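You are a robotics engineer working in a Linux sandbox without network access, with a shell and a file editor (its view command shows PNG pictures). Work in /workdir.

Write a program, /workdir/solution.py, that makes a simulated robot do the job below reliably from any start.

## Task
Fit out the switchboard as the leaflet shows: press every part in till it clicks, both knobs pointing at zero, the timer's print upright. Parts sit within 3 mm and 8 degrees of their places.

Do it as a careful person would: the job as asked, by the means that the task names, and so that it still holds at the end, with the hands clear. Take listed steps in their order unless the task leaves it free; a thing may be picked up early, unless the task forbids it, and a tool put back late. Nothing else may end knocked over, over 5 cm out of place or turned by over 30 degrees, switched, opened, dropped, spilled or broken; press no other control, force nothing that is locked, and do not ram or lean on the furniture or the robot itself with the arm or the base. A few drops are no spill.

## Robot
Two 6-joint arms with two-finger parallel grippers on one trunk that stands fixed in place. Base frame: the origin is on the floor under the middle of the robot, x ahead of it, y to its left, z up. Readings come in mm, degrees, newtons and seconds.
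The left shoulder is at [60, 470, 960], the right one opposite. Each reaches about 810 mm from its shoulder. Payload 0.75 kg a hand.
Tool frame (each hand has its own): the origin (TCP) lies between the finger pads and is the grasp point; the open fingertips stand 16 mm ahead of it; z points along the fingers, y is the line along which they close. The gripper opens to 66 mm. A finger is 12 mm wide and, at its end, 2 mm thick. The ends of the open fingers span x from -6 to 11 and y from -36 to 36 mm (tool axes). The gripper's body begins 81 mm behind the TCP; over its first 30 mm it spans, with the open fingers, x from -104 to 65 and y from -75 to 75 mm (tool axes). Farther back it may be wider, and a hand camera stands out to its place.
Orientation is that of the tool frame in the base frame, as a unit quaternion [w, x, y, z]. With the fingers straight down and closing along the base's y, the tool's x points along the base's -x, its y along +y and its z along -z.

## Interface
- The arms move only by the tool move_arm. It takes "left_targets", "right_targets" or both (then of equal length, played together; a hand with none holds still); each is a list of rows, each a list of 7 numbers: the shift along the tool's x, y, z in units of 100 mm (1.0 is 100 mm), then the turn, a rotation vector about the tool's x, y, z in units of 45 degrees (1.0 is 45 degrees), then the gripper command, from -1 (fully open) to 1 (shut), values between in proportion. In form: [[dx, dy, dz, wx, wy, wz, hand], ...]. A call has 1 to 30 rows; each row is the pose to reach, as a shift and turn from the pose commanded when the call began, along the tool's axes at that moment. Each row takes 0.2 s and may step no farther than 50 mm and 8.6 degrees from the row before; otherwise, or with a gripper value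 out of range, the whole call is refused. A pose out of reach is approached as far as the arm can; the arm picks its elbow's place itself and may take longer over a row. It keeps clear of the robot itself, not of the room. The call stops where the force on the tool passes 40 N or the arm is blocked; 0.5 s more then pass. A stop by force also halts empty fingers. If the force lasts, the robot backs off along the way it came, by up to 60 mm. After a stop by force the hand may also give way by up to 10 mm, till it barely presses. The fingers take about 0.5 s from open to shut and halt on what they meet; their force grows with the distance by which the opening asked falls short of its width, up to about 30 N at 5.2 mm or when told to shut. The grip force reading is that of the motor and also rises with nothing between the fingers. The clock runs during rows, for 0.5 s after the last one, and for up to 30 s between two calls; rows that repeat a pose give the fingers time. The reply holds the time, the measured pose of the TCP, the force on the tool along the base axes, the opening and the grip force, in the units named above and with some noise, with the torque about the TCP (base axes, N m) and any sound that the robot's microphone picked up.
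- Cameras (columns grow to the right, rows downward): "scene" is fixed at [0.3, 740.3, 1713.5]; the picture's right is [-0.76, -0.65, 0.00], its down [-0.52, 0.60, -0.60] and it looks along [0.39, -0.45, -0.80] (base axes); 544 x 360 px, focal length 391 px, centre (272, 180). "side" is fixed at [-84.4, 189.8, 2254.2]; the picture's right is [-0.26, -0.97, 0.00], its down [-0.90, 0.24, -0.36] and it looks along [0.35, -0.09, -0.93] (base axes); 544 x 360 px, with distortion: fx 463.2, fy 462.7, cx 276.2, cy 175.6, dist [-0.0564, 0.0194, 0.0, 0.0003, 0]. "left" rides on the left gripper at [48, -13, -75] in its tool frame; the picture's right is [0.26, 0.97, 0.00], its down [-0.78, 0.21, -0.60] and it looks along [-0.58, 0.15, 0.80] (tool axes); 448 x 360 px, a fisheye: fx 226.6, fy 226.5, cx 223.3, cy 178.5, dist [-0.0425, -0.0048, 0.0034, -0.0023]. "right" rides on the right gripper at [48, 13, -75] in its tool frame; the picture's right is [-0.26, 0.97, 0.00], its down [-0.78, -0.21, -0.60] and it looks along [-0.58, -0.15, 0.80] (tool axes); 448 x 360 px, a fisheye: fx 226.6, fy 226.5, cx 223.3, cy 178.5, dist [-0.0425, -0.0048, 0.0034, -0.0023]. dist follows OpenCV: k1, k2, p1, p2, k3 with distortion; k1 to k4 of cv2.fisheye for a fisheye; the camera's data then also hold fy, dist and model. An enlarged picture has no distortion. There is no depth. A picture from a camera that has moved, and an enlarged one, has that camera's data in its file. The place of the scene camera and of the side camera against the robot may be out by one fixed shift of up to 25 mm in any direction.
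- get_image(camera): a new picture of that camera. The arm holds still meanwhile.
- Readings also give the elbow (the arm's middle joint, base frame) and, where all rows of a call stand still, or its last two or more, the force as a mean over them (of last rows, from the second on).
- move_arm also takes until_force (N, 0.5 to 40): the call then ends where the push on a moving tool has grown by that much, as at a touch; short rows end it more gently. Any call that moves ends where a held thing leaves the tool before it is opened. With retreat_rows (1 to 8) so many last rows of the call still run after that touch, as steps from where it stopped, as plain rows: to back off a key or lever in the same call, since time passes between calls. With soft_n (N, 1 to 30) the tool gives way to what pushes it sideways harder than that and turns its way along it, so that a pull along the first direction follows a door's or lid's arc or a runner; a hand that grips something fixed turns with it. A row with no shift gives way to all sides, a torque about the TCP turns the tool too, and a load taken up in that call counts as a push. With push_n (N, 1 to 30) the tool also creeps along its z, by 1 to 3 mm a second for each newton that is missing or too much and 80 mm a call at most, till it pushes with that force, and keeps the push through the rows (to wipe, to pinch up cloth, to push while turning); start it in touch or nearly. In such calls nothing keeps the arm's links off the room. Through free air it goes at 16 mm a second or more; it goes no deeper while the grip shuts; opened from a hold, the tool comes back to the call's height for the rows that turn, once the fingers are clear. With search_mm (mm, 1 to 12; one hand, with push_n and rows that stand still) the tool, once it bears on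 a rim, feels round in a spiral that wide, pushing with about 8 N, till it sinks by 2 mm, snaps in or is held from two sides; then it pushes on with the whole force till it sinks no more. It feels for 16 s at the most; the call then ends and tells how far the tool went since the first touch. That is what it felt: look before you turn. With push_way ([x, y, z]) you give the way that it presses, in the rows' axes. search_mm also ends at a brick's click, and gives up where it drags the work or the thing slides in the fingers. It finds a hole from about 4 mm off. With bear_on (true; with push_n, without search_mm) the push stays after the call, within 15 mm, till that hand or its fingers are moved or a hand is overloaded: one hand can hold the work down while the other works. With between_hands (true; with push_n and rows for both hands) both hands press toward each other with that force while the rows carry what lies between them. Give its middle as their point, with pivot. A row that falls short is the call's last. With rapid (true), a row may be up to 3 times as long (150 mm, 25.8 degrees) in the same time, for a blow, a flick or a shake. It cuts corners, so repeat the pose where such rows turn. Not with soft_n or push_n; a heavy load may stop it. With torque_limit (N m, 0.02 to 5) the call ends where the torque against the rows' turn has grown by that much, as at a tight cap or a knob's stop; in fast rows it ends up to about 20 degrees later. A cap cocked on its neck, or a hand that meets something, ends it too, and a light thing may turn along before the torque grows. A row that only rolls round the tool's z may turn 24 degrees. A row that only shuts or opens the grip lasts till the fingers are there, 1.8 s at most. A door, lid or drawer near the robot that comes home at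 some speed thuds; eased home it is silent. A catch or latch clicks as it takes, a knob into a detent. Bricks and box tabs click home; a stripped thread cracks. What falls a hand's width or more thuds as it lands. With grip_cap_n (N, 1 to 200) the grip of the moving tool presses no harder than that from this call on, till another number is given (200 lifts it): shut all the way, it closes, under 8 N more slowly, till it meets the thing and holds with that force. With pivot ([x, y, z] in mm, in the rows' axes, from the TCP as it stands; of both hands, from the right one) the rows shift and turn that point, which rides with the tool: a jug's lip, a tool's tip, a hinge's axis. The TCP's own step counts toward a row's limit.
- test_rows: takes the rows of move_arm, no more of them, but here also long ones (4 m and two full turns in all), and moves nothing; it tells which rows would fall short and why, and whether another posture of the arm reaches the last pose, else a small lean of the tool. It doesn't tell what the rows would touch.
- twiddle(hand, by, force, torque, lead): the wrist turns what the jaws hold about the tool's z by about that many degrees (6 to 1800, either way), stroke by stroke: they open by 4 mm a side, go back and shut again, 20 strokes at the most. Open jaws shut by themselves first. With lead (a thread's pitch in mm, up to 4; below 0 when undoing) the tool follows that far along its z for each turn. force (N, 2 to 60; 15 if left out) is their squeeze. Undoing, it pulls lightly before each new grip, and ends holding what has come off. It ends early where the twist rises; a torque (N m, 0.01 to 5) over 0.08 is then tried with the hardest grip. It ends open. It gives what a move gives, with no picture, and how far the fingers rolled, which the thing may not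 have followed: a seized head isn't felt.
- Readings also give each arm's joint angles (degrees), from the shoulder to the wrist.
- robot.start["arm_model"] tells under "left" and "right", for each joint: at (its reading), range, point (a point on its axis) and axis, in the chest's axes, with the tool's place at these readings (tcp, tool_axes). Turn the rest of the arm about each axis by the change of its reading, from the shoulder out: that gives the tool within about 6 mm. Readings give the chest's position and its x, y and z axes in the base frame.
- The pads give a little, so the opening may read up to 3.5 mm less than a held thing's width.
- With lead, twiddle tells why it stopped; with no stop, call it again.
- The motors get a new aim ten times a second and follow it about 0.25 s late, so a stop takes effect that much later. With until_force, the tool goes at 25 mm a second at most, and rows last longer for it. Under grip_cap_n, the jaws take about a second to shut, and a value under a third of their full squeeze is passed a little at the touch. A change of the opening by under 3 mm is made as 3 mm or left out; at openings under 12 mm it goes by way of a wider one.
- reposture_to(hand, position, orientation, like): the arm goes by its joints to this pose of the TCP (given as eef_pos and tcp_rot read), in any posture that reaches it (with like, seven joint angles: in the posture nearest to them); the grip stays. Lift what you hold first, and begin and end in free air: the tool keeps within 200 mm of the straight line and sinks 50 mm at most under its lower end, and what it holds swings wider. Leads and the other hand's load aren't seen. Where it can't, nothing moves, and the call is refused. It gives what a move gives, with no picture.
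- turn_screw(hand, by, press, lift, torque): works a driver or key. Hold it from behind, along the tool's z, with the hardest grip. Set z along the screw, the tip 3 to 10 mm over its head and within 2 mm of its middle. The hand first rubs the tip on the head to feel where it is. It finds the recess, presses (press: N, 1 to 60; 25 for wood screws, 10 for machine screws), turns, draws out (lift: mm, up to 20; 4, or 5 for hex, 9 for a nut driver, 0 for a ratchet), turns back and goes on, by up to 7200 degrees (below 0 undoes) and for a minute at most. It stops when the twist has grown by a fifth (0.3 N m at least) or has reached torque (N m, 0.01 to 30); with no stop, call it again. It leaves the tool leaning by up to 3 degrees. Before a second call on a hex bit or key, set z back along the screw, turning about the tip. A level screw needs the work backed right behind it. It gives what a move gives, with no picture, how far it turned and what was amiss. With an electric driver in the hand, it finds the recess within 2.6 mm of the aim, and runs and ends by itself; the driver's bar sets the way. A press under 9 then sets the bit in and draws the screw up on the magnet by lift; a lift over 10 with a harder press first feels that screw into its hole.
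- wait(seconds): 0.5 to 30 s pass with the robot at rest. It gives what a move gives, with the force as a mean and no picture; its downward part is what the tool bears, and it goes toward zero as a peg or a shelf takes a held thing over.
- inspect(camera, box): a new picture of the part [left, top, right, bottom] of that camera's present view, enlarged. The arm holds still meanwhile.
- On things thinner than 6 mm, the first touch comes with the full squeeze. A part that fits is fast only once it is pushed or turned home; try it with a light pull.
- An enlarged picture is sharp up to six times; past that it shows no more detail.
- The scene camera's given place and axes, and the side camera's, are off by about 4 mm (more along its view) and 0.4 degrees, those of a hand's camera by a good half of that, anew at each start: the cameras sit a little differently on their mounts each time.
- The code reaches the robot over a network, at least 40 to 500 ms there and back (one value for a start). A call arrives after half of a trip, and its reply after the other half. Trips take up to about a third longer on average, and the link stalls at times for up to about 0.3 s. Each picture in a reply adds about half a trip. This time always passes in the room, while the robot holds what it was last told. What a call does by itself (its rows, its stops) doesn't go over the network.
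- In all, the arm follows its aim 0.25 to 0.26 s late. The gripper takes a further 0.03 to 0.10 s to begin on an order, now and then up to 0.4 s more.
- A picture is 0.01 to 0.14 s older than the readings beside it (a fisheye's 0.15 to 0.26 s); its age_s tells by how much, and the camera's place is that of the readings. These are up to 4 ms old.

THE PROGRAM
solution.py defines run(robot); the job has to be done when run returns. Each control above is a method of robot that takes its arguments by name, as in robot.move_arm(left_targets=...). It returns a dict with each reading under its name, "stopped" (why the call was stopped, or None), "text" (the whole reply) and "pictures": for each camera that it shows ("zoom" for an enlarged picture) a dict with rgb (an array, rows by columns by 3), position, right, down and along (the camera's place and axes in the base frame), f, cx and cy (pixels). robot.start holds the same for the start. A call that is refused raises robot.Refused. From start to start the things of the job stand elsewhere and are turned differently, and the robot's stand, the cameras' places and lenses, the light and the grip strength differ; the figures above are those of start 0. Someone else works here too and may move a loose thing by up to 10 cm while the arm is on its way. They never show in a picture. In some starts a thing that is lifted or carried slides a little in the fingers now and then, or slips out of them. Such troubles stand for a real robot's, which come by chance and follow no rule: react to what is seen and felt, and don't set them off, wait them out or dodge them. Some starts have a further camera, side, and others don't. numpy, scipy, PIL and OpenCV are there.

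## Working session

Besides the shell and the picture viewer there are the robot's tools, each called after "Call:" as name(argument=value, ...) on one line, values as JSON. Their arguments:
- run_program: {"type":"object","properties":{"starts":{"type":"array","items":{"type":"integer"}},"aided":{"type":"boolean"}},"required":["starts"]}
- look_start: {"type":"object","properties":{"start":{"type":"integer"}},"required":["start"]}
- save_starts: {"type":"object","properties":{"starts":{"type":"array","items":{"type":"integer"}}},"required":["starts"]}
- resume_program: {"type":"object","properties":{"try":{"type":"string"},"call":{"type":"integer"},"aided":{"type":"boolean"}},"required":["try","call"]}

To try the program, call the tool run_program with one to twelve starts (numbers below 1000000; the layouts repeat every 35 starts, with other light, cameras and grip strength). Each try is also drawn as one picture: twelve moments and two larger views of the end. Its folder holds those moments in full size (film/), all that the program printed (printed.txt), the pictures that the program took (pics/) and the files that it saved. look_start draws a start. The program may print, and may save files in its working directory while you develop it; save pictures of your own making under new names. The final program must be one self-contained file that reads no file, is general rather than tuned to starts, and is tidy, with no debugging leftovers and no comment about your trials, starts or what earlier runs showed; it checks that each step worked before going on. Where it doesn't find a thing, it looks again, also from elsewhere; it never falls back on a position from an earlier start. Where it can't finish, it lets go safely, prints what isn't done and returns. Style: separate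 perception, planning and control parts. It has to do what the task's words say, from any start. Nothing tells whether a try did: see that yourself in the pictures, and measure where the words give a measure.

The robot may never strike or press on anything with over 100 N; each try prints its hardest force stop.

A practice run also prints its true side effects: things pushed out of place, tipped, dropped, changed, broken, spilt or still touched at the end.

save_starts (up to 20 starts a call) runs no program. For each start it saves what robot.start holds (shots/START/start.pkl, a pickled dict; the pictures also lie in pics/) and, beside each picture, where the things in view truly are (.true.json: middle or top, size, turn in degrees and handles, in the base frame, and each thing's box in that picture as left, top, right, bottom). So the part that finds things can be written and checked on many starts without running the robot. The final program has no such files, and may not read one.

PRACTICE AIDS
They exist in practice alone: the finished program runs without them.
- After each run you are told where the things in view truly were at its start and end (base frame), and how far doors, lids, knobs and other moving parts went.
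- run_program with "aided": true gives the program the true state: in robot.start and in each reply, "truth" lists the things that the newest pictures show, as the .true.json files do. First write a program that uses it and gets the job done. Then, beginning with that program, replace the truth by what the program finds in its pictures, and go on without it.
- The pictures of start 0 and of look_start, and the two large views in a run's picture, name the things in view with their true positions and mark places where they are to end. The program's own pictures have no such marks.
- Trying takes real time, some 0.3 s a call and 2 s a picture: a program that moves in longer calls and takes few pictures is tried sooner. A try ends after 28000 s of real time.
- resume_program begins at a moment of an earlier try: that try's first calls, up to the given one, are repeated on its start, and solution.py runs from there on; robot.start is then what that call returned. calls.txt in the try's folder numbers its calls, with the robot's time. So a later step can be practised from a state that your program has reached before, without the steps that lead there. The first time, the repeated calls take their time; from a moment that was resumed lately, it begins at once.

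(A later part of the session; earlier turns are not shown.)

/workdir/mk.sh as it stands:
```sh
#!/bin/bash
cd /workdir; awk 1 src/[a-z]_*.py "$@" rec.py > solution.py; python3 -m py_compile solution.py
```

```bash
cd /workdir && cat src/h_arm.py src/d_models.py
```

```text
# ======================================================================================
# Control of one arm.
# ======================================================================================

class Trouble(Exception):
    """A step didn't work."""


class Arm:
    """One arm.  Joint angles are as read; poses are true ones, by way of the calibration.

    The joints are soft and stick, so the arm keeps book of its aim, the angles last commanded,
    and allows for how far each joint lags behind that.  A stop or an overload changes the aim
    by an unknown amount: the arm is then astray until it has been reset in free air.
    """

    STIFFNESS = np.array([2.0, 4.0, 8.0, 1.3, 1.7, 0.8])    # N m a degree

    def __init__(self, robot, side):
        self.robot, self.side = robot, side
        self.linkage = Linkage(robot.start["arm_model"][side], np.array([0, 0, robot.start["chest position"][2]]))
        self.calibration = None
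        self.note(robot.start)
        self.lens = View(robot.start["pictures"][side])
        self.given_mount = inverse(self.read_pose) @ self.lens.pose
        self.outward = np.sign(self.linkage.shoulder[1])
        self.rest = self.linkage.solve(shift(300, 600 * self.outward, 1020) @ turn("z", 30 * self.outward) @ DOWN)
        self.aim, self.astray, self.grip = self.q.copy(), True, -1.0
        self.load = self.hold = None        # the part in the hand, and its pose in the tool's frame
        self.likeness = None                # how it looked when it was taken
        self.clicked = False

    def note(self, reply):
        w, x, y, z = reply[self.side + "_tcp_rot"]
        self.read_pose = pose(reply[self.side + "_eef_pos"], Rotation.from_quat([x, y, z, w]).as_matrix())
        read = np.array(reply[self.side + "_joint angles"])[self.linkage.turning]
        self.q = self.linkage.sharpen(read, self.read_pose)
        self.opening = reply[self.side + "_opening"]
        self.force = np.array(reply[self.side + "_contact_force"])

    def tool_at(self, q):
        return self.linkage.forward(q + self.calibration.offsets(self.side))

    @property
    def tool(self):
        return self.tool_at(self.q)

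    def joints_for(self, tool):
        return self.linkage.solve(tool) - self.calibration.offsets(self.side)

    def miss(self, tool, point=(0, 0, 0)):
        """How far a point of the tool is from where it would be in some pose."""
        return apply(self.tool, point) - apply(tool, point)

    @staticmethod
    def lag(q, way):
        """Where the joints come to rest against their aim, after moving that way."""
        sag = np.array([0, 0.72 + 0.02 * q[1], 0.3, 0, 0.03, 0])
        friction = np.array([0.16, 0.82 + 0.008 * q[1], 0.3, 0.2, 0.15, 0.12])
        return sag - friction * way

    def lag_down(self, tool, way=1):
        """The lag as the tool comes straight down to a pose, or (way -1) goes straight up from it."""
        q = self.joints_for(tool)
        return self.lag(q, way * np.where(q > self.joints_for(shift(0, 0, 5) @ tool), 1, -1))

    def give(self, tool, point, force):
        """How far the joints give way when a point of the tool exerts a force."""
        J = self.linkage.jacobian(self.linkage.solve(tool), apply(tool, point))
        return np.degrees(force @ J[:3]) / 1000 / self.STIFFNESS

    # ---- Commands

    def command(self, control, aim, **arguments):
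        """Use one of the robot's controls to reach an aim, and take in its reply."""
        try:
            reply = control(**arguments)
        except self.robot.Refused as refusal:
            raise Trouble(f"refused: {refusal}") from None
        self.note(reply)
        heard = str(reply.get("heard"))
        if reply.get("heard"): print("      heard", heard)  #DBG
        self.clicked = "pop" not in heard and (self.clicked or "snap" in heard or "click" in heard)
        cut_short = reply["stopped"] or "out of reach" in reply["text"]
        self.aim = self.q - self.lag(self.q, 0) if cut_short else np.array(aim)
        self.astray |= bool(cut_short) or np.linalg.norm(self.force) > 36
        if cut_short or "leant on" in reply["text"]:
            print("      ", [l for l in reply["text"].split("\n") if "reach" in l or "leant" in l])  #DBG
            raise Trouble(reply["stopped"] or "the arm was hindered")

    def reset(self, q):
        """Go to some joint angles through free air; the aim is then known for sure."""
        tool = self.linkage.forward(q)
        x, y, z, w = Rotation.from_matrix(tool[:3, :3]).as_quat()
        self.command(self.robot.reposture_to, q, hand=self.side, position=tool[:3, 3].tolist(),
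                     orientation=[w, x, y, z], like=np.insert(q, 2, 0).tolist())
        self.astray = False

    def send(self, aims):
        """Play one row for each aim."""
        for i in range(0, len(aims), 30):
            back = inverse(self.linkage.forward(self.aim))
            rows = [[*(pose_step(back @ self.linkage.forward(q)) / np.repeat([100, 45], 3)).tolist(), self.grip]
                    for q in aims[i:i + 30]]
            self.command(self.robot.move_arm, aims[i:i + 30][-1], **{self.side + "_targets": rows})

    def play(self, aims, pace=45.0):
        """Go through some aims, with as many rows between them as it takes to keep each within the pace."""
        if not np.isfinite(aims).all():
            raise Trouble("out of reach")
        rows, last = [], self.aim
        for aim in aims:
            n = 1
            while True:
                part = np.linspace(last, aim, n + 1)
                poses = self.linkage.forward(part)
                steps = np.array([gap(a, b) for a, b in zip(poses, poses[1:])])
                excess = max(steps[:, 0].max() / pace, steps[:, 1].max() / min(8.2, pace / 3))
                if excess <= 1:
                    break
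                n = max(n + 1, int(n * excess))
            rows += list(part[1:])
            last = aim
        self.send(rows)

    def set_opening(self, opening):
        """Set the opening for the next move."""
        self.grip = float(np.clip(1 - 2 * opening / FULL_OPENING, -1, 1))

    def move_fingers(self, opening):
        self.set_opening(opening)
        self.send([self.aim] * 2)

    def look(self, point=None, radius=None):
        """A sight from the hand's camera: all that it shows, or enlarged round a point."""
        mount = self.calibration.mount(self.side)
        if point is None:
            picture = self.robot.get_image(camera=self.side)["pictures"][self.side]
        else:
            seen = apply(inverse(self.tool @ mount), [point])
            size = np.array(self.lens.rgb.shape[1::-1])
            half = np.clip(self.lens.focal[0] * radius / np.linalg.norm(seen), 38, 150)
            middle = np.clip(self.lens.pixels(seen)[0], half, size - half)
            box = [int(edge) for edge in (*(middle - half), *(middle + half))]
            picture = self.robot.inspect(camera=self.side, box=box)["pictures"]["zoom"]
        view = View(picture)
        self.q = self.linkage.sharpen(self.q, view.pose @ inverse(self.given_mount))
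        return view, self.tool @ mount, finger_cover(mount, self.opening)

    # ---- Fine moves

    def lower(self, tool, height, lag=None, stage=14):
        """Come straight down to a height over a pose, in short stages.  Tells whether nothing held the tool up."""
        lag = self.lag_down(tool) if lag is None else lag
        start = self.miss(tool)[2]
        stages = np.linspace(start, height, int(abs(start - height) / stage) + 2)
        for above, below in zip(stages, stages[1:]):
            heights = np.interp((0.4, 0.75, 1, 1), (0, 1), (above, below))
            self.play([self.joints_for(shift(0, 0, z) @ tool) - lag for z in heights], 20)
            if self.miss(tool)[2] > below + (5 if self.force[2] > 10 else 11):
                return False
        return True

    def steady_lag(self, tool):
        """The lag for going on down from close by, which keeps the corrections that have been made to the aim."""
        lag = self.q - self.aim
        lag[1] = min(lag[1], self.lag_down(tool)[1] + 0.2)
        return lag

    def lower_on(self, tool, height):
        return self.lower(tool, height, self.steady_lag(tool))

    def servo(self, tool, within, tries=4):
        """Correct the aim till the tool is within some millimetres of a pose that is close by."""
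        q = self.joints_for(tool)
        for _ in range(tries):
            if gap(self.tool, tool)[0] < within:
                break
            miss = q - self.q
            way = np.sign(miss) * (abs(miss) > 0.08)
            fresh = q - self.lag(q, 0.8 * way)
            aim = self.aim + 0.9 * miss * abs(way)
            aim = np.where((fresh - aim) * way > 0, fresh, aim)
            self.play([np.clip(aim, fresh - 1.2, fresh + 1.2)] * 2)

    def approach(self, tool, height, within):
        """Come straight down to just that height over a pose."""
        if not self.lower(tool, height + 3):
            raise Trouble("something is in the way")
        self.servo(shift(0, 0, height) @ tool, within)

    def lift(self, height):
        """Go straight up, as far as the arm reaches."""
        tool = self.tool
        aims = self.joints_for(np.array([shift(0, 0, share * height) @ tool for share in (0.1, 0.3, 0.6, 1, 1)]))
        self.play(aims[np.isfinite(posture_cost(self.linkage, aims, slack=-4))] - self.lag_down(tool, -1), 20)
        if self.astray:
            self.reset(self.q - self.lag(self.q, 0))

    def ease(self):
        """Stop pressing on whatever the tool touches."""
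        self.play([self.q - self.lag(self.q, 0)] * 2)

    def bear(self, tool, point, force, stir=0.0):
        """Press down with a point of the tool, on the vertical through a pose.

        With stir it is first pushed sideways all round with that force, so that it slips down any slope.
        """
        tool = shift(0, 0, self.miss(tool, point)[2] - 1.5) @ tool
        q = self.joints_for(tool)
        lag = self.lag(q, 0)
        lag[1] = self.lag_down(tool)[1]
        forces = [apply(turn("z", angle), (stir, 0, -force)) for angle in range(0, 720, 60) if stir]
        self.play([q - lag + self.give(tool, point, np.array(f)) for f in forces + [(0, 0, -force)] * 3])

    def rub(self, tool, point, start, width):
        """Set the tool down in a pose and rub a point of it to and fro there; yields its height after each stroke.

        The strokes are the waist's, which sticks least, and creep away from the shoulder, from start to width,
        so that the shoulder bears down all the while.
        """
        outward = self.linkage.frames(self.linkage.solve(tool))[0][:3, 0]
        axes = np.array([outward, np.cross((0, 0, 1), outward), (0, 0, 1)])
        self.servo(pose((start, 0, 3) @ axes) @ tool, 1.0)
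        print("    over", axes @ self.miss(tool, point))  #DBG
        self.lower_on(pose(start * outward) @ tool, -4.5)
        spot = axes @ self.miss(tool, point)
        print("    down", spot, self.force)  #DBG
        yield spot[2]
        side, drags, bias = 1 if spot[1] < 0 else -1, {1: 1.5, -1: 1.5}, 0.0
        for ahead in np.arange(start, width + 1, 0.65):
            goal = pose((ahead + bias, side * width, spot[2]) @ axes) @ tool
            q = self.joints_for(goal)
            way = np.sign(q - self.joints_for(pose((-1, -5 * side, 0) @ axes) @ goal))
            aim = q - self.lag(q, way) + self.give(goal, point, (0, side * drags[side], -4) @ axes)
            if not np.isfinite(aim).all():
                return
            self.play([*np.linspace(self.aim, aim, 5)[1:], aim])
            spot = axes @ self.miss(tool, point)
            print("    rub %.1f %.1f %.1f" % (ahead, bias, drags[side]), spot, axes @ self.force)  #DBG
            yield spot[2]
            drags[side] = np.clip(drags[side] + 0.4 * (width - side * spot[1]), 0, 4)
            bias, side = np.clip(bias + 0.4 * (ahead - spot[0]), -4, 4), -side
# ======================================================================================
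# The things of the job.  The board's frame lies in the middle of its face, x away from
# the robot.  A part's frame lies where it bears on its seat, with the board's axes.
# ======================================================================================

TABLE_HEIGHT = 740.0
TABLE = ((-195, 430), (-455, 455))      # the table top round the board, which is bolted to it
DECK = ((-200, 200), (-900, 900), (0, 845))     # the robot's own, with some room to spare
BOARD_SIZE = (220, 340, 40)
SOCKET_HEIGHT = 13.7
# y, length, width, distance of the slots from the middle, slot's size
SOCKETS = ((135, 66, 30, 18, (3.9, 17.2)), (75, 66, 30, 18, (3.9, 17.2)), (15, 52, 26, 13, (3.9, 13.2)),
           (-40, 38, 28, 9, (3.5, 18)), (-90, 38, 28, 9, (3.5, 18)))
SOCKET_ROW, POST_ROW = 55, -50
LAMPS, SHAFTS, RING = (135, 87, 39), (-12, -68), (-45, -125)


def board_shape():
    length, width, height = BOARD_SIZE
    boxes = [((0, 0, -height / 2 - 0.3), (length, width, height), 3)]
    patches = [((0, 0, 0), (length - 12, width - 12), -1)]
    cylinders, dots = [(*RING, 20.9, 0, SOCKET_HEIGHT, 0.5)], []
    for y, length, width, apart, slot in SOCKETS:
        boxes.append(((SOCKET_ROW, y, SOCKET_HEIGHT / 2), (length, width, SOCKET_HEIGHT), 0.3))
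        patches += [((SOCKET_ROW + side * apart, y, SOCKET_HEIGHT), slot, 1) for side in (-1, 1)]
    for y in LAMPS:
        cylinders += [(POST_ROW, y, 13, 0, 2.8, 1.2), (POST_ROW, y, 8, 2.8, 14, 3)]
    for y in SHAFTS:
        cylinders += [(POST_ROW, y, 6.9, 0, 2.7, 1.2), (POST_ROW, y, 2.9, 2.7, 14, 1.5)]
        dots += [((POST_ROW + 19.05 * np.cos(a), y + 19.05 * np.sin(a), 0), 1.0, 1)
                 for a in np.radians(np.arange(45, 360, 45))]
    return Shape(boxes, cylinders, patches, dots, spacing=2.5)


BOARD = board_shape()
BOARD_BLOCK = Shape([((0, 0, -BOARD_SIZE[2] / 2), BOARD_SIZE, 0.1)])


LEAFLET_SIZE, LEAFLET_LEAN = (420, 297), 27.0
# The leaflet's frame lies in the middle of its bottom edge, z up its face
LEAFLET = Shape([((0, 0, LEAFLET_SIZE[1] / 2), (2, *LEAFLET_SIZE), 0.1)])


def leaflet_solids(leaflet, wider=0.0):
    """The leaflet and the prop behind it, in strips."""
    width, height = LEAFLET_SIZE
    top = apply(leaflet, [0, 0, height])
    strips = [apply(leaflet, [(0, side * (width / 2 + wider), z) for side in (-1, 1) for z in (low, low + 11)])
              for low in range(0, height, 11)]
    return strips + [np.r_[strips[-1], strips[-1] + 2 * (top - leaflet[:3, 3]) * [1, 1, 0]]]


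UPRIGHT, UPSIDE_DOWN = np.eye(4), turn("x", 180)
ON_FLANK = [turn("x", -90), turn("x", 90)]
TIPPED = [turn("x", -100.6), turn("x", 100.6)]      # a fuse on its flank, its top sunk to the table
ON_END = [turn("z", 90) @ turn("y", 90), turn("z", 90) @ turn("y", -90)]


class Kind:
    """A sort of part.

    tint: its colour against the table's (see Tints); body: which of its solids have that colour;
    plug: how far it travels from the mouth of its seat till it is home; period: the turn about its
    axis after which it looks the same, 0 for any; holds: where the fingers may take it, each as a
    pose with y along their closing, the width there and how poor a hold it is; stances: how it may
    be put down; nudge: the push that it bears on one edge without turning in the fingers.
    entry: how far a nudge takes it at the least, once it has found its seat.
    """

    def __init__(self, name, shape, tint, body, plug, period, holds, stances, nudge=9):
        self.name, self.shape, self.tint, self.body = name, shape, tint, body
        self.plug, self.period, self.nudge = plug, period, nudge
        self.entry = 5.0 if plug > 8 else 2.3
        self.holds, self.stances = holds, stances
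        self.round = not shape.boxes
        self.bottom, self.top = shape.corners[:, 2].min(), shape.corners[:, 2].max()
        self.middle = np.array([0, 0, (self.bottom + self.top) / 2])
        self.radius = np.linalg.norm(shape.corners - self.middle, axis=1).max()
        self.girth = np.median(np.ptp(np.concatenate([shape.solids[i] for i in body]), axis=0))


def across(height, direction, width, cost=0.0):
    return shift(0, 0, height) @ turn("z", direction - 90), width, cost


def endwise(x, bottom, top):
    return shift(x, 0, (bottom + top) / 2) @ turn("x", 90), top - bottom, 1 + abs(x) / 10


def all_round(height, width, top):
    return [across(height, direction, width) for direction in range(0, 180, 15)] + [endwise(0, 0, top)]


def bladed(name, tint, coloured, base, body, blade, apart, holds, stances):
    """A part with a base, a body on it and two blades under it; base and body end in their rounding."""
    boxes = [((0, 0, base[2] / 2), base[:3], base[3]), ((0, 0, base[2] + body[2] / 2), body[:3], body[3])]
    boxes += [((side * apart, 0, -blade[2] / 2), blade, 0.1) for side in (-1, 1)]
    top = base[2] + body[2]
    holds = holds + [endwise(0, 0, top)] + [endwise(side * apart, -blade[2], top) for side in (-1, 1)]
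    return Kind(name, Shape(boxes, spacing=1.5), tint, coloured, blade[2], 180, holds, stances)


def lens(colour, tint):
    shape = Shape(cylinders=[(0, 0, 11.5, 0, 19.2, 6.6)], spacing=1.5)
    return Kind(colour + " lens", shape, tint, (0,), 10, 0, all_round(10.5, 23, 19.2), [UPRIGHT, ON_FLANK[0]], 5)


PORCELAIN_FUSE = bladed("porcelain fuse", (0.21, 0.1, 0.72), (0, 1), (58, 24, 12, 3), (46, 18, 16, 3), (2.5, 16, 12), 18,
                        [across(9.5, 0, 58), across(23, 0, 46, 1.2), across(10, 90, 24), across(22, 90, 18, 0.3)],
                        [UPRIGHT] + TIPPED + ON_FLANK)
SMALL_FUSE = bladed("small fuse", (0.63, -0.11, -0.5), (0, 1), (44, 20, 12, 3), (32, 14, 16, 3), (2.5, 12, 12), 13,
                    [across(9.5, 0, 44), across(23, 0, 32, 1.2), across(10, 90, 20), across(22, 90, 14, 0.3)],
                    [UPRIGHT] + TIPPED + ON_FLANK)
RELAY = bladed("relay", (0.66, -0.69, 0.08), (1,), (30, 23, 4.3, 0.6), (29, 22, 31.7, 2), (2, 17, 8), 9,
               [across(15, 0, 29), across(25, 0, 29, 0.7), across(15, 90, 22), across(25, 90, 22, 0.2)],
               [UPRIGHT] + ON_FLANK + ON_END)
TIMER_CASE, TIMER_PLUG = ((0, 0, 22.5), (45, 44.5, 45), 2.7), (0, 0, 11.6, -10.5, 0, 0.1)
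TIMER = Kind("timer", Shape([TIMER_CASE], [TIMER_PLUG], spacing=1.5), (0.15, 0.15, 0.35), (0,), 10.5, 360,
             [across(22, 0, 45), across(22, 90, 45), endwise(0, -10.5, 45)], [UPRIGHT] + ON_FLANK + ON_END)
CUBE = Shape([TIMER_CASE])
CUBE_TURNS = [pose(TIMER_CASE[0], axes) @ inverse(pose(TIMER_CASE[0]))
              for axes in Rotation.create_group("O").as_matrix()]
PLUG_AND_DIAL = Shape(cylinders=[TIMER_PLUG], discs=[((4.2, 0, 45.2), 12.7, 1)], spacing=1.0)
RED_LENS = lens("red", (1.3, -0.06, -0.3))
YELLOW_LENS = lens("yellow", (0.4, -1.3, 0.05))
GREEN_LENS = lens("green", (-0.73, -0.54, -0.3))
POINTER = [((6.05, 0, 19.9), (10, 2.4), -1)]
POINTER_SHAPE = Shape(patches=POINTER, spacing=0.7)
KNOB = Kind("knob", Shape(cylinders=[(0, 0, 13.4, 0, 12, 1.2), (0, 0, 12.55, 1, 19.5, 0.2)],
                          patches=POINTER, spacing=1.5), (0.17, 0.11, -0.75), (0, 1), 11, 360,
            all_round(11, 27.5, 19.5), [UPRIGHT, ON_FLANK[0]])

# What the leaflet asks for, in its order: each seat's kind of part and its pose on the board
SEATS = [(kind, shift(SOCKET_ROW, socket[0], SOCKET_HEIGHT))
         for kind, socket in zip((PORCELAIN_FUSE, PORCELAIN_FUSE, SMALL_FUSE, RELAY, RELAY), SOCKETS)]
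SEATS += [(TIMER, shift(*RING, SOCKET_HEIGHT))]
SEATS += [(kind, shift(POST_ROW, y, 5)) for kind, y in zip((RED_LENS, YELLOW_LENS, GREEN_LENS), LAMPS)]
SEATS += [(KNOB, shift(POST_ROW, y, 3)) for y in SHAFTS]
KINDS = list(dict.fromkeys(kind for kind, _ in SEATS))


def resting(kind, x, y, attitude):
    """The pose of a part that rests in some attitude with its middle over (x, y)."""
    return grounded(kind, shift(x, y, 0) @ attitude @ pose(-kind.middle))


def grounded(kind, T):
    """A part's pose, raised or lowered till the part rests on the table."""
    return shift(0, 0, TABLE_HEIGHT - apply(T, kind.shape.corners)[:, 2].min()) @ T


class Part:
    """One part: its pose, and whether it has to be put down and looked at anew before it is fitted.

    Once it is plugged in: its seat, and whether it is known to be home.
    """

    def __init__(self, kind, at, doubtful=False):
        self.kind, self.at, self.doubtful = kind, at, doubtful
        self.seat, self.home = None, False

    @property
    def middle(self):
        return apply(self.at, self.kind.middle)

    def solids(self):
        return [apply(self.at, solid) for solid in self.kind.shape.solids]


class Bench:
    """What is known of the things on the table."""

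    def __init__(self, calibration):
        self.calibration, self.leaflet, self.parts = calibration, None, []

    @property
    def board(self):
        return self.calibration.board()

    def fixtures(self):
        """The robot's deck, the board, the wall, and the leaflet or all the room that it might take."""
        board = self.board
        wall = list(itertools.product((TABLE[0][1] - 10, 900), (-900, 900), (0, 900)))
        if self.leaflet is None:
            leaflet = leaflet_solids(board @ shift(130, 0, -BOARD_SIZE[2]) @ turn("y", LEAFLET_LEAN), 140)
        else:
            leaflet = leaflet_solids(self.leaflet)
        deck = np.array(list(itertools.product(*DECK)), float)
        return [apply(board, solid) for solid in BOARD.solids + [wall]] + leaflet + [deck]

    def hides(self, eye, points, grow=0.0):
        """Which of the points lie behind the board or the leaflet, seen from eye."""
        screens = [(BOARD_BLOCK, self.board)] + [(LEAFLET, self.leaflet)] * (self.leaflet is not None)
        return np.any([shape.hides(apply(inverse(T), eye), apply(inverse(T), points), grow) for shape, T in screens], 0)

    def solids(self, without=()):
        return self.fixtures() + [solid for part in self.parts if part not in without for solid in part.solids()]

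    def has_room_for(self, part):
        """Whether the core of a part is clear of all that is known."""
        return self.distance(np.concatenate([(solid + solid.mean(0)) / 2 for solid in part.solids()])).min() > 0

    def distance(self, points, without=None):
        """How far each point is from the table and from what stands on it."""
        things = [(BOARD, self.board)] + [(LEAFLET, self.leaflet)] * (self.leaflet is not None)
        things += [(part.kind.shape, part.at) for part in self.parts if part is not without
                   and np.linalg.norm(points - part.middle, axis=-1).min() < 60]
        return np.min([shape.distance(apply(inverse(T), points)) for shape, T in things]
                      + [points[..., 2] - TABLE_HEIGHT + 3], axis=0)
```

```bash
cd /workdir && cat src/g_plan.py
```

```text
# ======================================================================================
# Planning: which arm takes a part how, where it is put down on the way, and the paths.
# ======================================================================================

HOVER = 45.0          # straight up and down over each pick and each place
FINGER_ROOM = 8.0     # between each open finger and the part, when taking it
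RELEASE_ROOM = 4.0    # and when letting go


def box_surface(ranges, spacing):
    ticks = [np.linspace(a, b, int(np.ceil((b - a) / spacing)) + 1) for a, b in ranges]
    grid = np.array(list(itertools.product(*ticks)))
    return grid[((grid == grid.min(0)) | (grid == grid.max(0))).any(1)]


BODY_POINTS = np.concatenate([box_surface(ranges, 20) for ranges in GRIPPER_BODY])
# The ways in which the tool may point more or less down
LEANS = np.array([turn("z", toward) @ turn("y", tilt) @ turn("z", roll - toward) @ DOWN for tilt in range(0, 61, 10)
                  for toward in range(0, 360 if tilt else 1, 20) for roll in range(0, 360, 30)])


@functools.lru_cache(None)
def gripper_points(shut, wide):
    """Points on the gripper, its fingers swept between two openings, and the grade of room that each needs."""
    slices, points, grades = np.array(FINGER)[::-1], [], []
    for z in (16, 11, 5, -2, -10, -19, -29, -39, -52, -66, -80):
        x0, x1, y0, y1 = (np.interp(z, slices[:, 0], slices[:, i]) for i in range(1, 5))
        ring = box_surface(((x0, x1), (shut / 2 + y0, wide / 2 + y1), (z, z)), 6 if z > -15 else 14)
        points += [ring, ring * [1, -1, 1]]
        grades += [0 if z > -15 else 1] * 2 * len(ring)
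    return np.concatenate(points + [BODY_POINTS]), np.array(grades + [2] * len(BODY_POINTS))


class Terrain:
    """The height of everything on the table, widened by several grades of safety room."""

    ORIGIN, SIZE, CELL = np.array([100, -750]), (450, 750), 2.0
    SIDEWAYS, UPWARD = (2, 6, 10, 20, 40), np.array([1.5, 4, 7, 18, 40])

    def __init__(self, solids):
        height = np.full(self.SIZE, TABLE_HEIGHT, np.float32)
        for solid in sorted(solids, key=lambda corners: corners[:, 2].max()):
            cells = np.round((solid[:, :2] - self.ORIGIN) / self.CELL * 16).astype(np.int32)
            cv2.fillConvexPoly(height, cv2.convexHull(cells[:, ::-1].copy()), float(solid[:, 2].max()), shift=4)
        discs = (cv2.getStructuringElement(cv2.MORPH_ELLIPSE, (r + 1, r + 1)) for r in self.SIDEWAYS)
        self.heights = np.array([cv2.dilate(height, disc) for disc in discs])

    def _cells(self, points):
        return tuple(((points[..., i] - self.ORIGIN[i]) / self.CELL + 0.5).astype(int).clip(0, self.SIZE[i] - 1)
                     for i in range(2))

    def room(self, poses, points, *gradings):
        """For each pose, the least height of the points that ride on it over what their grades ask."""
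        points = points @ poses[:, :3, :3].transpose(0, 2, 1) + poses[:, None, :3, 3]
        cells = self._cells(points)
        rooms = [(points[..., 2] - self.heights[(grades, *cells)] - self.UPWARD[grades]).min(1) for grades in gradings]
        return rooms if len(rooms) > 1 else rooms[0]

    def clearance(self, spots):
        """How far each spot is from the nearest thing on the table."""
        bare = (self.heights[0] <= TABLE_HEIGHT).astype(np.uint8)
        return cv2.distanceTransform(bare, cv2.DIST_L2, 5)[self._cells(spots)] * self.CELL


class Grasp:
    """A way to hold a part: the tool's pose in the part's frame, the part's width there, and how poor a hold it is."""

    def __init__(self, tool, width, cost, wide=None):
        self.tool, self.width, self.cost = tool, width, cost
        self.wide = wide or min(width + 2 * FINGER_ROOM, FULL_OPENING)
        self.loose = min(width + 2 * RELEASE_ROOM, FULL_OPENING)


def finger_gap(shape, tool, opening):
    return shape.distance(apply(tool, gripper_points(opening, opening)[0])).min()


@functools.lru_cache(None)
def grasps_of(kind):
    tilts = (0, 12, 24, 35, 44, 90, 135, 180) if kind.round else (
        0, 15, 28, 36, 41, 45, 49, 54, 62, 75, 90, 105, 120, 135, 150, 165, 180)
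    tilts = {wrap(way * tilt) for tilt in tilts for way in (1, -1)}
    depths = ((11, 0),) if kind is TIMER else ((8.2, -0.3),) * kind.round + ((6.5, 0), (4, 0.3))
    grasps = []
    for (hold, width, cost), tilt, (depth, extra), flip in itertools.product(kind.holds, sorted(tilts), depths, (0, 180)):
        tool = hold @ turn("y", tilt) @ DOWN @ turn("z", flip) @ shift(-2.5, 0, depth - 16)
        if finger_gap(kind.shape, tool, width) > -0.8 and finger_gap(kind.shape, tool, width + 8) > 3:
            grasps.append(Grasp(tool, width, cost + extra))
    return grasps


def posture_cost(linkage, q, slack=3):
    """How awkward some joint angles are: small in the middle of the range, infinite where they won't do."""
    margin = np.minimum(q - linkage.limits[:, 0], linkage.limits[:, 1] - q)
    margin[:, 2] = np.minimum(margin[:, 2], q[:, 2] - 24)
    margin[:, 4] = np.minimum(margin[:, 4], q[:, 4] - 10)
    roll = np.radians(linkage.sense * q[:, 5])
    margin[:, 4] = np.minimum(margin[:, 4], np.interp(np.cos(roll), (-1, 0.6, 0.95), (118, 112, 95)) - q[:, 4])
    cost = (2 * np.exp(-margin / 8)).sum(1) + (q[:, 3] / 120) ** 2 + 5 * np.exp((24 - q[:, 2]) / 4)
    return np.where(margin.min(1) > slack, cost, np.inf)


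def chord(shape, T):
    """Where the y axis of a pose enters a shape and leaves it; NaN where it misses."""
    y = np.arange(-34, 34.1, 0.25)
    inside = y[shape.distance(apply(T, np.c_[0 * y, y, 0 * y])) < 0]
    return inside[[0, -1]] if len(inside) else np.full(2, np.nan)


def pinches_of(part):
    """The highest places at which the fingers get a hold on a part: (pose with y across it and z up, width)."""
    into = inverse(part.at)
    for hold, aside in itertools.product([part.at @ hold[0] for hold in part.kind.holds], (-8, -4, 0, 4, 8)):
        if abs(hold[2, 1]) < 0.3:
            for up in range(20, -1, -1):
                T = pose(hold[:3, 3]) @ turn("z", heading(hold[:2, 1]) - 90) @ shift(aside, 0, up)
                ends = np.array([chord(part.kind.shape, into @ T @ shift(*near))
                                 for near in ((0, 0, 0), (0, 0, 2.5), (-2.5, 0, 0), (2.5, 0, 0))])
                if np.ptp(ends, axis=0).max() < 0.8:
                    yield T @ shift(0, ends[0].mean(), 0), np.ptp(ends[0])
                    break


class Move:
    """One part's way in one hand, to the pose put: on its seat, or on the table with stops more moves to go.

    In a rough move the hold is too poor to tell just how the part will lie.
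    """

    def __init__(self, part, seat, side, grasp, put, stops, cost, rough=False):
        self.part, self.seat, self.side, self.grasp = part, seat, side, grasp
        self.put, self.stops, self.cost, self.rough = put, stops, cost, rough


class Planner:
    STOP_COST = 3.0     # of putting a part down on the way

    def __init__(self, arms, bench):
        self.arms, self.bench = arms, bench
        self.shunned = []       # (side, tool's pose) at which something went wrong

    def arm_costs(self, side, tools):
        """The cost to the arm of coming straight down to each pose."""
        arm = self.arms[side]
        cost = (np.degrees(np.arccos(np.clip(-tools[:, 2, 2], -1, 1))) / 60) ** 2
        cost += np.maximum(*(posture_cost(arm.linkage, arm.joints_for(shift(0, 0, z) @ tools)) for z in (0, HOVER)))
        for other in (tool for other_side, tool in self.shunned if other_side == side):
            off = np.linalg.norm((tools - other)[:, :3] * [60, 60, 60, 1], axis=(1, 2))
            cost += 4 * np.exp(-(off / 30) ** 2)
        return cost

    def hand_costs(self, side, tools, spans, terrain):
        """The cost of the hand's coming straight down to each pose, its fingers sweeping that span of openings."""
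        cost = self.arm_costs(side, tools)
        for span in np.unique(spans[np.isfinite(cost)], axis=0):
            points, grades = gripper_points(*span)
            live = np.flatnonzero(np.isfinite(cost) & (spans == span).all(1))
            for some in np.array_split(live, len(live) // 300 + 1):
                tight, roomy = terrain.room(tools[some], points, grades, grades + (grades > 0))
                cost[some] += np.where(tight > 0, np.clip(-roomy / 12, 0, 1.5), np.inf)
        return cost

    def grip_costs(self, kind, places, terrain, taking, wanted=None):
        """The cost of having a hand on a part, for each place of the part (rows) and each arm and grasp (columns)."""
        grasps, places = grasps_of(kind), np.array(places)
        tools = np.array([grasp.tool for grasp in grasps])
        spans = np.array([(grasp.width, grasp.wide if taking else grasp.loose) for grasp in grasps])
        heights = np.einsum("pi,gij->pgj", places[:, 2, :3], tools[:, :3, :3])
        level = (heights[..., 2] < -np.cos(np.radians(57))) & (abs(heights[..., 1]) < 0.2)
        costs = np.full((len(places), len(SIDES), len(grasps)), np.inf)
        for i, side in enumerate(SIDES):
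            p, g = np.nonzero(level if wanted is None else level & wanted.reshape(len(SIDES), -1)[i])
            costs[p, i, g] = self.hand_costs(side, places[p] @ tools[g], spans[g], terrain)
        return (costs + [grasp.cost for grasp in grasps]).reshape(len(places), -1)

    def take_costs(self, part, terrain):
        return self.grip_costs(part.kind, [part.at], terrain, True)[0]

    def seat_costs(self, kind, seat, terrain):
        """For each arm and grasp, the cost of seating a part, and the part's pose there."""
        goals = self.bench.board @ seat @ turn("z", np.arange(0, 360, kind.period or 15))
        costs = self.grip_costs(kind, shift(0, 0, -1) @ goals, terrain, False)
        return costs.min(0), goals[costs.argmin(0)]

    def free_spots(self, kind, terrain):
        """Places on the table with room for a part, spread out, the handiest first."""
        grid = np.array(list(itertools.product(*(range(low + 40, high - 39, 10) for low, high in TABLE), [0])))
        spots = apply(self.bench.board, grid)[:, :2]
        room = terrain.clearance(spots)
        reaches = np.array([np.linalg.norm(spots - arm.linkage.shoulder[:2], axis=1) for arm in self.arms.values()])
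        for_one = np.minimum(room, 100) - 0.25 * abs(reaches.min(0) - 400)
        for_both = np.minimum(room, 60) - 0.5 * reaches.max(0)
        chosen, free = [], (room > kind.radius + 8) & (reaches.min(0) < 640)
        for score in itertools.islice(itertools.cycle((for_one, for_both)), 20):
            if free.any():
                chosen.append(spots[np.argmax(np.where(free, score, -np.inf))])
                free &= np.linalg.norm(spots - chosen[-1], axis=1) > 50
        return chosen

    def plan(self, part, seat, terrain, aside=False):
        """The first move on a part's cheapest way to its seat, or None.  With aside it is put down at least once."""
        kind, grasps = part.kind, grasps_of(part.kind)
        take = self.take_costs(part, terrain)
        if not np.isfinite(take).any():
            return None
        onward, puts = self.seat_costs(kind, seat, terrain)

        def best_move(stops):
            column = np.argmin(take + onward)
            return Move(part, seat, SIDES[column // len(grasps)], grasps[column % len(grasps)], puts[column], stops,
                        take[column] + onward[column])

        moves = [] if aside else [best_move(0)]
        if aside or moves[0].cost > self.STOP_COST + 2:
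            places = self.places(kind, kind.stances, terrain)
            unsteady = 1.0 * (kind.round or kind is PORCELAIN_FUSE) * (abs(places[:, 2, 2:3]) < 0.05)
            costs = self.grip_costs(kind, places, terrain, True, np.isfinite(take) | np.isfinite(onward)) + unsteady
            for stops in (1, 2):
                if stops == 2:
                    if min(move.cost for move in moves) < 2 * self.STOP_COST + 4:
                        break
                    costs = self.grip_costs(kind, places, terrain, True) + unsteady
                    onward = (costs + (costs + direct).min(1)[:, None]).min(0) + self.STOP_COST
                direct = onward
                through = costs + (costs + onward).min(1)[:, None] + self.STOP_COST
                onward, puts = through.min(0), places[through.argmin(0)]
                moves.append(best_move(stops))
        move = min(moves, key=lambda move: move.cost)
        return move if np.isfinite(move.cost) else None

    def pinches(self, part, terrain, least_room):
        """(cost, side, grasp) for taking a part by its top, where there is no room for a proper hold."""
        twist, slant, tilt, flip = np.array(list(itertools.product(
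            (0,) if part.kind.round else range(-30, 31, 10), (-12, 0, 12), range(-60, 61, 5), (0, 180)))).T
        leans = turn("z", twist) @ turn("x", slant) @ turn("y", tilt) @ DOWN @ turn("z", flip) @ shift(-2.5, 0, -12.5)
        leans[:, :3, 3] += 1.5 * leans[:, :3, 0] * np.sign(leans[:, 2:3, 0])
        into, options = inverse(part.at), []
        for (hold, width), side in itertools.product(pinches_of(part), SIDES):
            tools = hold @ leans
            tools[:, 2, 3] -= 0.4 * width * abs(tools[:, 2, 1])
            costs = self.arm_costs(side, tools) / 4 + abs(twist) / 15 + abs(slant) / 10
            for wide in np.arange(round(width) + 9, FULL_OPENING + 4, 4).clip(0, FULL_OPENING):
                live = np.flatnonzero(np.isfinite(costs))
                points, grades = gripper_points(wide, wide)
                fingers = points[grades < 2] @ tools[live, :3, :3].transpose(0, 2, 1) + tools[live, None, :3, 3]
                fits = part.kind.shape.distance(apply(into, fingers)).min(1) > 3.5
                if fits.any():
                    live, rooms = live[fits], self.bench.distance(fingers[fits], part).min(1)
                    good = (rooms > least_room) & (terrain.room(tools[live], BODY_POINTS, 1) > 0)
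                    options += [(costs[i] + 8 * np.exp(-room / 4), side, Grasp(into @ tools[i], width, 0, wide))
                                for i, room in zip(live[good], rooms[good])]
                    costs[live] = np.inf
        return sorted(options, key=lambda option: option[0])

    def plan_pinch(self, part, seat, terrain, least_room):
        """A rough move that brings a part out into the open, lying as it does, or None."""
        options = self.pinches(part, terrain, least_room)[:3]
        if not options:
            return None
        places = self.places(part.kind, [pose(axes=part.at[:3, :3])], terrain)
        takes = self.grip_costs(part.kind, places, terrain, True)
        onward = np.minimum((takes + self.seat_costs(part.kind, seat, terrain)[0]).min(1), takes.min(1) + 6)
        for cost, side, grasp in options:
            spans = np.tile((round(grasp.width), grasp.wide), (len(places), 1))
            costs = self.hand_costs(side, shift(0, 0, 2) @ places @ grasp.tool, spans, terrain) + onward
            if np.isfinite(costs.min()):
                return Move(part, seat, side, grasp, places[np.argmin(costs)], 1, cost + costs.min(), rough=True)
        return None

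    def free_poses(self, arm, tools, terrain, grade):
        """Joint angles and cost for each pose of the open hand; the cost is infinite where it has no room."""
        q = arm.joints_for(tools)
        cost = posture_cost(arm.linkage, q)
        live = np.flatnonzero(np.isfinite(cost))
        cost[live[terrain.room(tools[live], gripper_points(FULL_OPENING, FULL_OPENING)[0], grade) < 0]] = np.inf
        return q, cost

    def calibration_poses(self, arm, terrain, count):
        """Joint angles, as unlike each other as can be, at which the hand's camera sees the board."""
        board = self.bench.board
        tools = np.array([board @ shift(x, arm.outward * y, z) @ turn("x", -arm.outward * inward) @ turn("y", pitch)
                          @ turn("z", roll) @ DOWN for x, y, z, inward, pitch, roll in itertools.product(
                              (-90, -20), (30, 100, 170), (100, 160), (0, 22, 44), (-20, 8), range(-100, 101, 25))])
        q, cost = self.free_poses(arm, tools, terrain, 4)
        way = unit((np.linalg.inv(tools @ arm.calibration.mount(arm.side)) @ board)[:, :3, 3])
        good = (cost < 1.5) & (way[:, 2] > 0.8) & (way[:, 1] < 0.2 * way[:, 2])
        if not good.any():
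            return []
        q, chosen = q[good], [np.argmax(way[good, 2])]
        while len(chosen) < count:
            chosen.append(np.argmax(np.linalg.norm(q[:, None] - q[chosen], axis=2).min(1)))
        return [q[chosen[0]]] + sorted(q[chosen[1:]], key=lambda angles: angles[5])

    def viewpoint(self, point, terrain, eyes=(), facing=None):
        """The best (arm, joint angles) for a close look at a point.

        eyes: from where it has been looked at already; facing: the direction of a face that is to be seen.
        """
        tools = pose(point) @ np.concatenate([LEANS[::5] @ shift(0, 0, -distance) for distance in (100, 150, 220)])
        around = point + np.array([(20, 0, 0), (-20, 0, 0), (0, 20, 0), (0, -20, 0)])
        options = []
        for arm in self.arms.values():
            q, costs = self.free_poses(arm, tools, terrain, 3)
            for i in np.flatnonzero(np.isfinite(costs)):
                eye = (tools[i] @ arm.calibration.mount(arm.side))[:3, 3]
                ray = unit(eye - point)
                cost = costs[i] + ((np.degrees(np.arccos(ray[2])) - 22) / 15) ** 2 + np.linalg.norm(eye - point) / 100
                cost += 6 * self.bench.hides(eye, around).mean()
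                cost += sum(4 * np.exp(12 * (ray @ unit(other - point) - 1)) for other in eyes)
                cost += 0 if facing is None else 30 * max(0.5 - ray @ facing, 0)
                options.append((cost, arm, q[i]))
        return min(options, key=lambda option: option[0])[1:] if options else None

    def put_costs(self, arm, places, terrain):
        """The cost of bringing the part in a hand, as it lies in the fingers now, down to each place."""
        spans = np.full((len(places), 2), round(arm.opening) + 1) + (0, 2 * RELEASE_ROOM)
        return self.hand_costs(arm.side, np.array(places) @ inverse(arm.hold), np.minimum(spans, FULL_OPENING), terrain)

    def places(self, kind, stances, terrain):
        return np.array([resting(kind, *spot, turn("z", angle) @ stance) for spot in self.free_spots(kind, terrain)
                         for stance in stances for angle in range(0, 360, 30 if kind.round else 20)])

    def way_out(self, arm, terrain):
        """A place on the table for the part in a hand, or None: where it came from, or a free one."""
        part, kind = arm.load, arm.load.kind
        came_from = [part.at] * bool(gap(part.at, grounded(kind, part.at))[0] < 1)
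        hanging = self.places(kind, [pose(axes=(arm.tool @ arm.hold)[:3, :3])], terrain)
        for places in (came_from, self.places(kind, kind.stances, terrain), hanging):
            costs = self.put_costs(arm, places, terrain) if len(places) else []
            if np.isfinite(costs).any():
                return places[np.argmin(costs)]
        costs = self.arm_costs(arm.side, hanging @ inverse(arm.hold))
        return hanging[np.argmin(costs)] if np.isfinite(costs).any() else None

    def presses(self, point, terrain):
        """The cheapest (arm, tool's pose) that has the shut fingertips on a point, or None."""
        tips = gripper_points(0, 0)[0]
        tips = tips[tips[:, 2] == tips[:, 2].max()]
        heights = LEANS[:, 2, :3] @ tips.T
        shares = np.exp(-2 * (heights - heights.min(1, keepdims=True)))
        contacts = shares @ tips / shares.sum(1, keepdims=True)
        tools = np.array([pose(point) @ lean @ pose(-contact) for lean, contact in zip(LEANS, contacts)])
        costs = np.array([self.hand_costs(side, shift(0, 0, 4) @ tools, np.zeros((len(tools), 2)), terrain)
                          for side in SIDES]) + 3 * (1 + LEANS[:, 2, 2])
        side, lean = np.unravel_index(np.argmin(costs), costs.shape)
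        return (self.arms[SIDES[side]], tools[lean]) if np.isfinite(costs.min()) else None

    def route(self, side, start, goal, terrain, opening, load=(), grade=3):
        """Joint angles to pass on the way from start to goal, or None.

        load: points of what the hand holds, in the tool's frame.
        """
        arm = self.arms[side]
        points, _ = gripper_points(round(opening), round(opening))
        points = np.concatenate([points, np.reshape(load, (-1, 3))])

        def room(q):
            return terrain.room(arm.tool_at(q), points, grade)

        def clear(a, b, tight=0.0):
            q = np.linspace(a, b, int(abs(a - b).max() / 2) + 2)
            return np.isfinite(posture_cost(arm.linkage, q[1:], slack=-3)).all() and room(q).min() >= tight

        def exits(q):
            """(cost, way) for ways from q up to where there is room all round."""
            tool = arm.tool_at(q)
            inward = unit((arm.linkage.shoulder - tool[:3, 3]) * [1, 1, 0])
            close = terrain.room(tool[None], points, 1)[0]
            for back, up in itertools.product((0, 40, 90, 160), (0, 20, 45, 80, 130, 200, 280)):
                n = (back + up) // 25 + 1
                tools = np.array([pose(share * (back * inward + [0, 0, up])) @ tool for share in np.arange(n + 1) / n])
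                way = arm.joints_for(tools)
                if (np.isfinite(posture_cost(arm.linkage, way[1:], slack=-3)).all() and room(way[-1:])[0] >= 0
                        and terrain.room(tools, points, 1).min() >= min(close - 1, 0)):
                    yield up + 1.5 * back, list(way[1:]) if up + back else []

        pairs = sorted(itertools.product(exits(start), exits(goal)), key=lambda pair: pair[0][0] + pair[1][0])
        for (_, out), (_, back) in pairs[:250]:
            if clear(([start] + out)[-1], ([goal] + back)[-1]):
                return out + back[::-1] + [goal]
        return None
```

```bash
cd /workdir && cat rec.py ins.py ed.py
```

```text
import pickle as _pk, time as _time, builtins as _bi, traceback as _tb
np.set_printoptions(precision=1, suppress=True, linewidth=200)
_CLOCK=[0]; _TRUTH=[[]]; _D=[]; _N=[0]; _CALLS=[0]
class _Rec:
    def __init__(s,r): s._r=r; s.start=r.start; s.Refused=r.Refused; s.log=[]; _TRUTH[0]=r.start.get('truth',[])
    def __getattr__(s,n):
        def f(**k):
            _CALLS[0]+=1
            try: r=getattr(s._r,n)(**k)
            except s.Refused as e:
                s.log.append((n,'refused',k,str(e),0)); print('REFUSED',n,e); raise
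            _CLOCK[0]=r.get('time_s',_CLOCK[0])
            if r.get('pictures'): _TRUTH[0]=r.get('truth',[])
            s.log.append((n,'',k,{a:b for a,b in r.items() if a!='pictures'},0)); return r
        return f
def dbg_error(kind,T):
    ts=[t for t in _TRUTH[0] if kind.name in t['name'].replace('lamp ','')]
    if not ts: return ''
    m=apply(T,kind.middle); t=min(ts,key=lambda t:np.linalg.norm(m-t['centre']))
    return 'err %s tilt %d/%d'%(m-t['centre'],np.degrees(np.arccos(np.clip(T[2,2],-1,1))),t['tilt'])
def dbg_save(name,sight,*things):
    view,cam,cov=sight
    im=np.ascontiguousarray((255*(view.rgb/255)**.7).astype(np.uint8))
    for sh,T in things:
        m=EdgeMatch(view,sh,inverse(cam)@T,3,cov)
        if m.count:
            near=(m.strength*np.exp(-.5*m.offset**2)).max(1)
            for uv,n in zip(m.uv,near): cv2.circle(im,tuple(np.round(uv*16).astype(int)),14,(0,255,0) if n>.4 else (255,0,0),-1,cv2.LINE_AA,4)
    _N[0]+=1; cv2.putText(im,'%d %s'%(_N[0],name),(4,16),0,.55,(255,255,0),1,cv2.LINE_AA)
    cv2.imwrite('d%03d.jpg'%_N[0],im[...,::-1])
    a=_JOB[0].fitter.busy; b=_JOB[0].bench
    _D.append(dict(n=_N[0],name=name,pic=view._pic,cam=cam,mount=a.calibration.mount(a.side),opening=a.opening,T=[T for _,T in things],B=b.board,L=b.leaflet,truth=_TRUTH[0],call=_CALLS[0],tool=a.tool,hold=a.hold))
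    _bi.print('[%d c%d]'%(_N[0],_CALLS[0]),end='',file=_OUT)
_vi=View.__init__
def _vinit(s,p): _vi(s,p); s._pic=p
View.__init__=_vinit
_JOB=[None]; _ji=Job.__init__
def _jinit(s,r): _JOB[0]=s; _ji(s,r)
Job.__init__=_jinit
_run=run
_OUT=open('out.txt','w')
def print(*a,**k): _bi.print(*a,file=_OUT,flush=True)
def run(robot):
    R=_Rec(robot); t0=_time.time()
    try: _run(R)
    except Exception: print(_tb.format_exc()); _bi.print('CRASH',_tb.format_exc()[-300:])
    finally:
        print('calls',_CALLS[0],'robot time',_CLOCK[0],'real %.0f'%(_time.time()-t0),'cpu %.0f'%_time.process_time())
        _pk.dump((R.start,R.log),open('log.pkl','wb')); _pk.dump(_D,open('D.pkl','wb'))
import sys,re,glob
for f in sorted(sum((glob.glob('runs/'+a+'*/out.txt') for a in sys.argv[1].split(',')),[])):
    cur=None; out=[]
    for l in open(f):
        if l.startswith('=='):
            if cur and len(cur)>1: out.append(cur)
            m=re.match(r'== (.*) (left|right) stops (\d).*width (\d+) z (\[.*\])',l); cur=['%s %s %s w%s s%s'%(f[5:-8].replace('start',''),m[1][:6],m[2][0],m[4],m[3])]
            continue
        if cur is None: continue
        v=re.findall(r'\[([^\]]*)\]',l); s=l.strip()
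        num=lambda i:[float(x) for x in v[i].split()]
        if s.startswith('down'): cur.append('| D%.1f'%num(0)[2])
        elif s.startswith('rub'): cur.append('%.1f'%num(0)[2])
        elif s.startswith('trial'): cur.append('%s%.1f'%('T' if s.split()[1].endswith('/0') else 'S',num(0)[2]))
        elif s.startswith('push'): cur.append('p%s:%.1f'%(s.split()[1],num(0)[2]))
        elif s.startswith('stands'): x=num(0); cur.append('(in %.1f/%.0f)'%(x[2],(x[3]**2+x[4]**2)**.5))
        elif s.startswith('heard'): cur.append(s[6:].upper())
        elif s.startswith('RESULT'): cur.append(s[7:].replace('True','Y').replace('False','N').replace(' ','')+'\n      ')
        elif s.startswith('press'): cur.append('PRESS')
        elif ' held ' in s and s.startswith('['):
            x=num(1); d=sum(a*a for a in x[:3])**.5; r=sum(a*a for a in x[3:])**.5
            if d>1.5 or r>3: cur.append('{#%s %.1f/%.0f}'%(v[0].split()[0],d,r))
        elif ' seat ' in s and s.startswith('['): cur.append('(s%s z%.1f r%.0f)'%(s.split('seat')[1].split()[0],num(1)[2],num(1)[5]))
        elif 'TROUBLE' in s: cur.append('TROUBLE<%s>'%s[8:34])
    if cur and len(cur)>1: out.append(cur)
    for c in out:
        if len(sys.argv)<3 or sys.argv[2] in c[0]: print(' '.join(c))
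def sub(f,a,b):
    f=[x for x in __import__('glob').glob('/workdir/src/'+f+'_*.py')][0]
    s=open(f).read(); assert s.count(a)==1,(f,s.count(a),a); open(f,'w').write(s.replace(a,b))
```

```bash
cd /workdir && ./mk.sh && cp -r src src_bak4 && wc -l solution.py
```

```text
2266 solution.py
```

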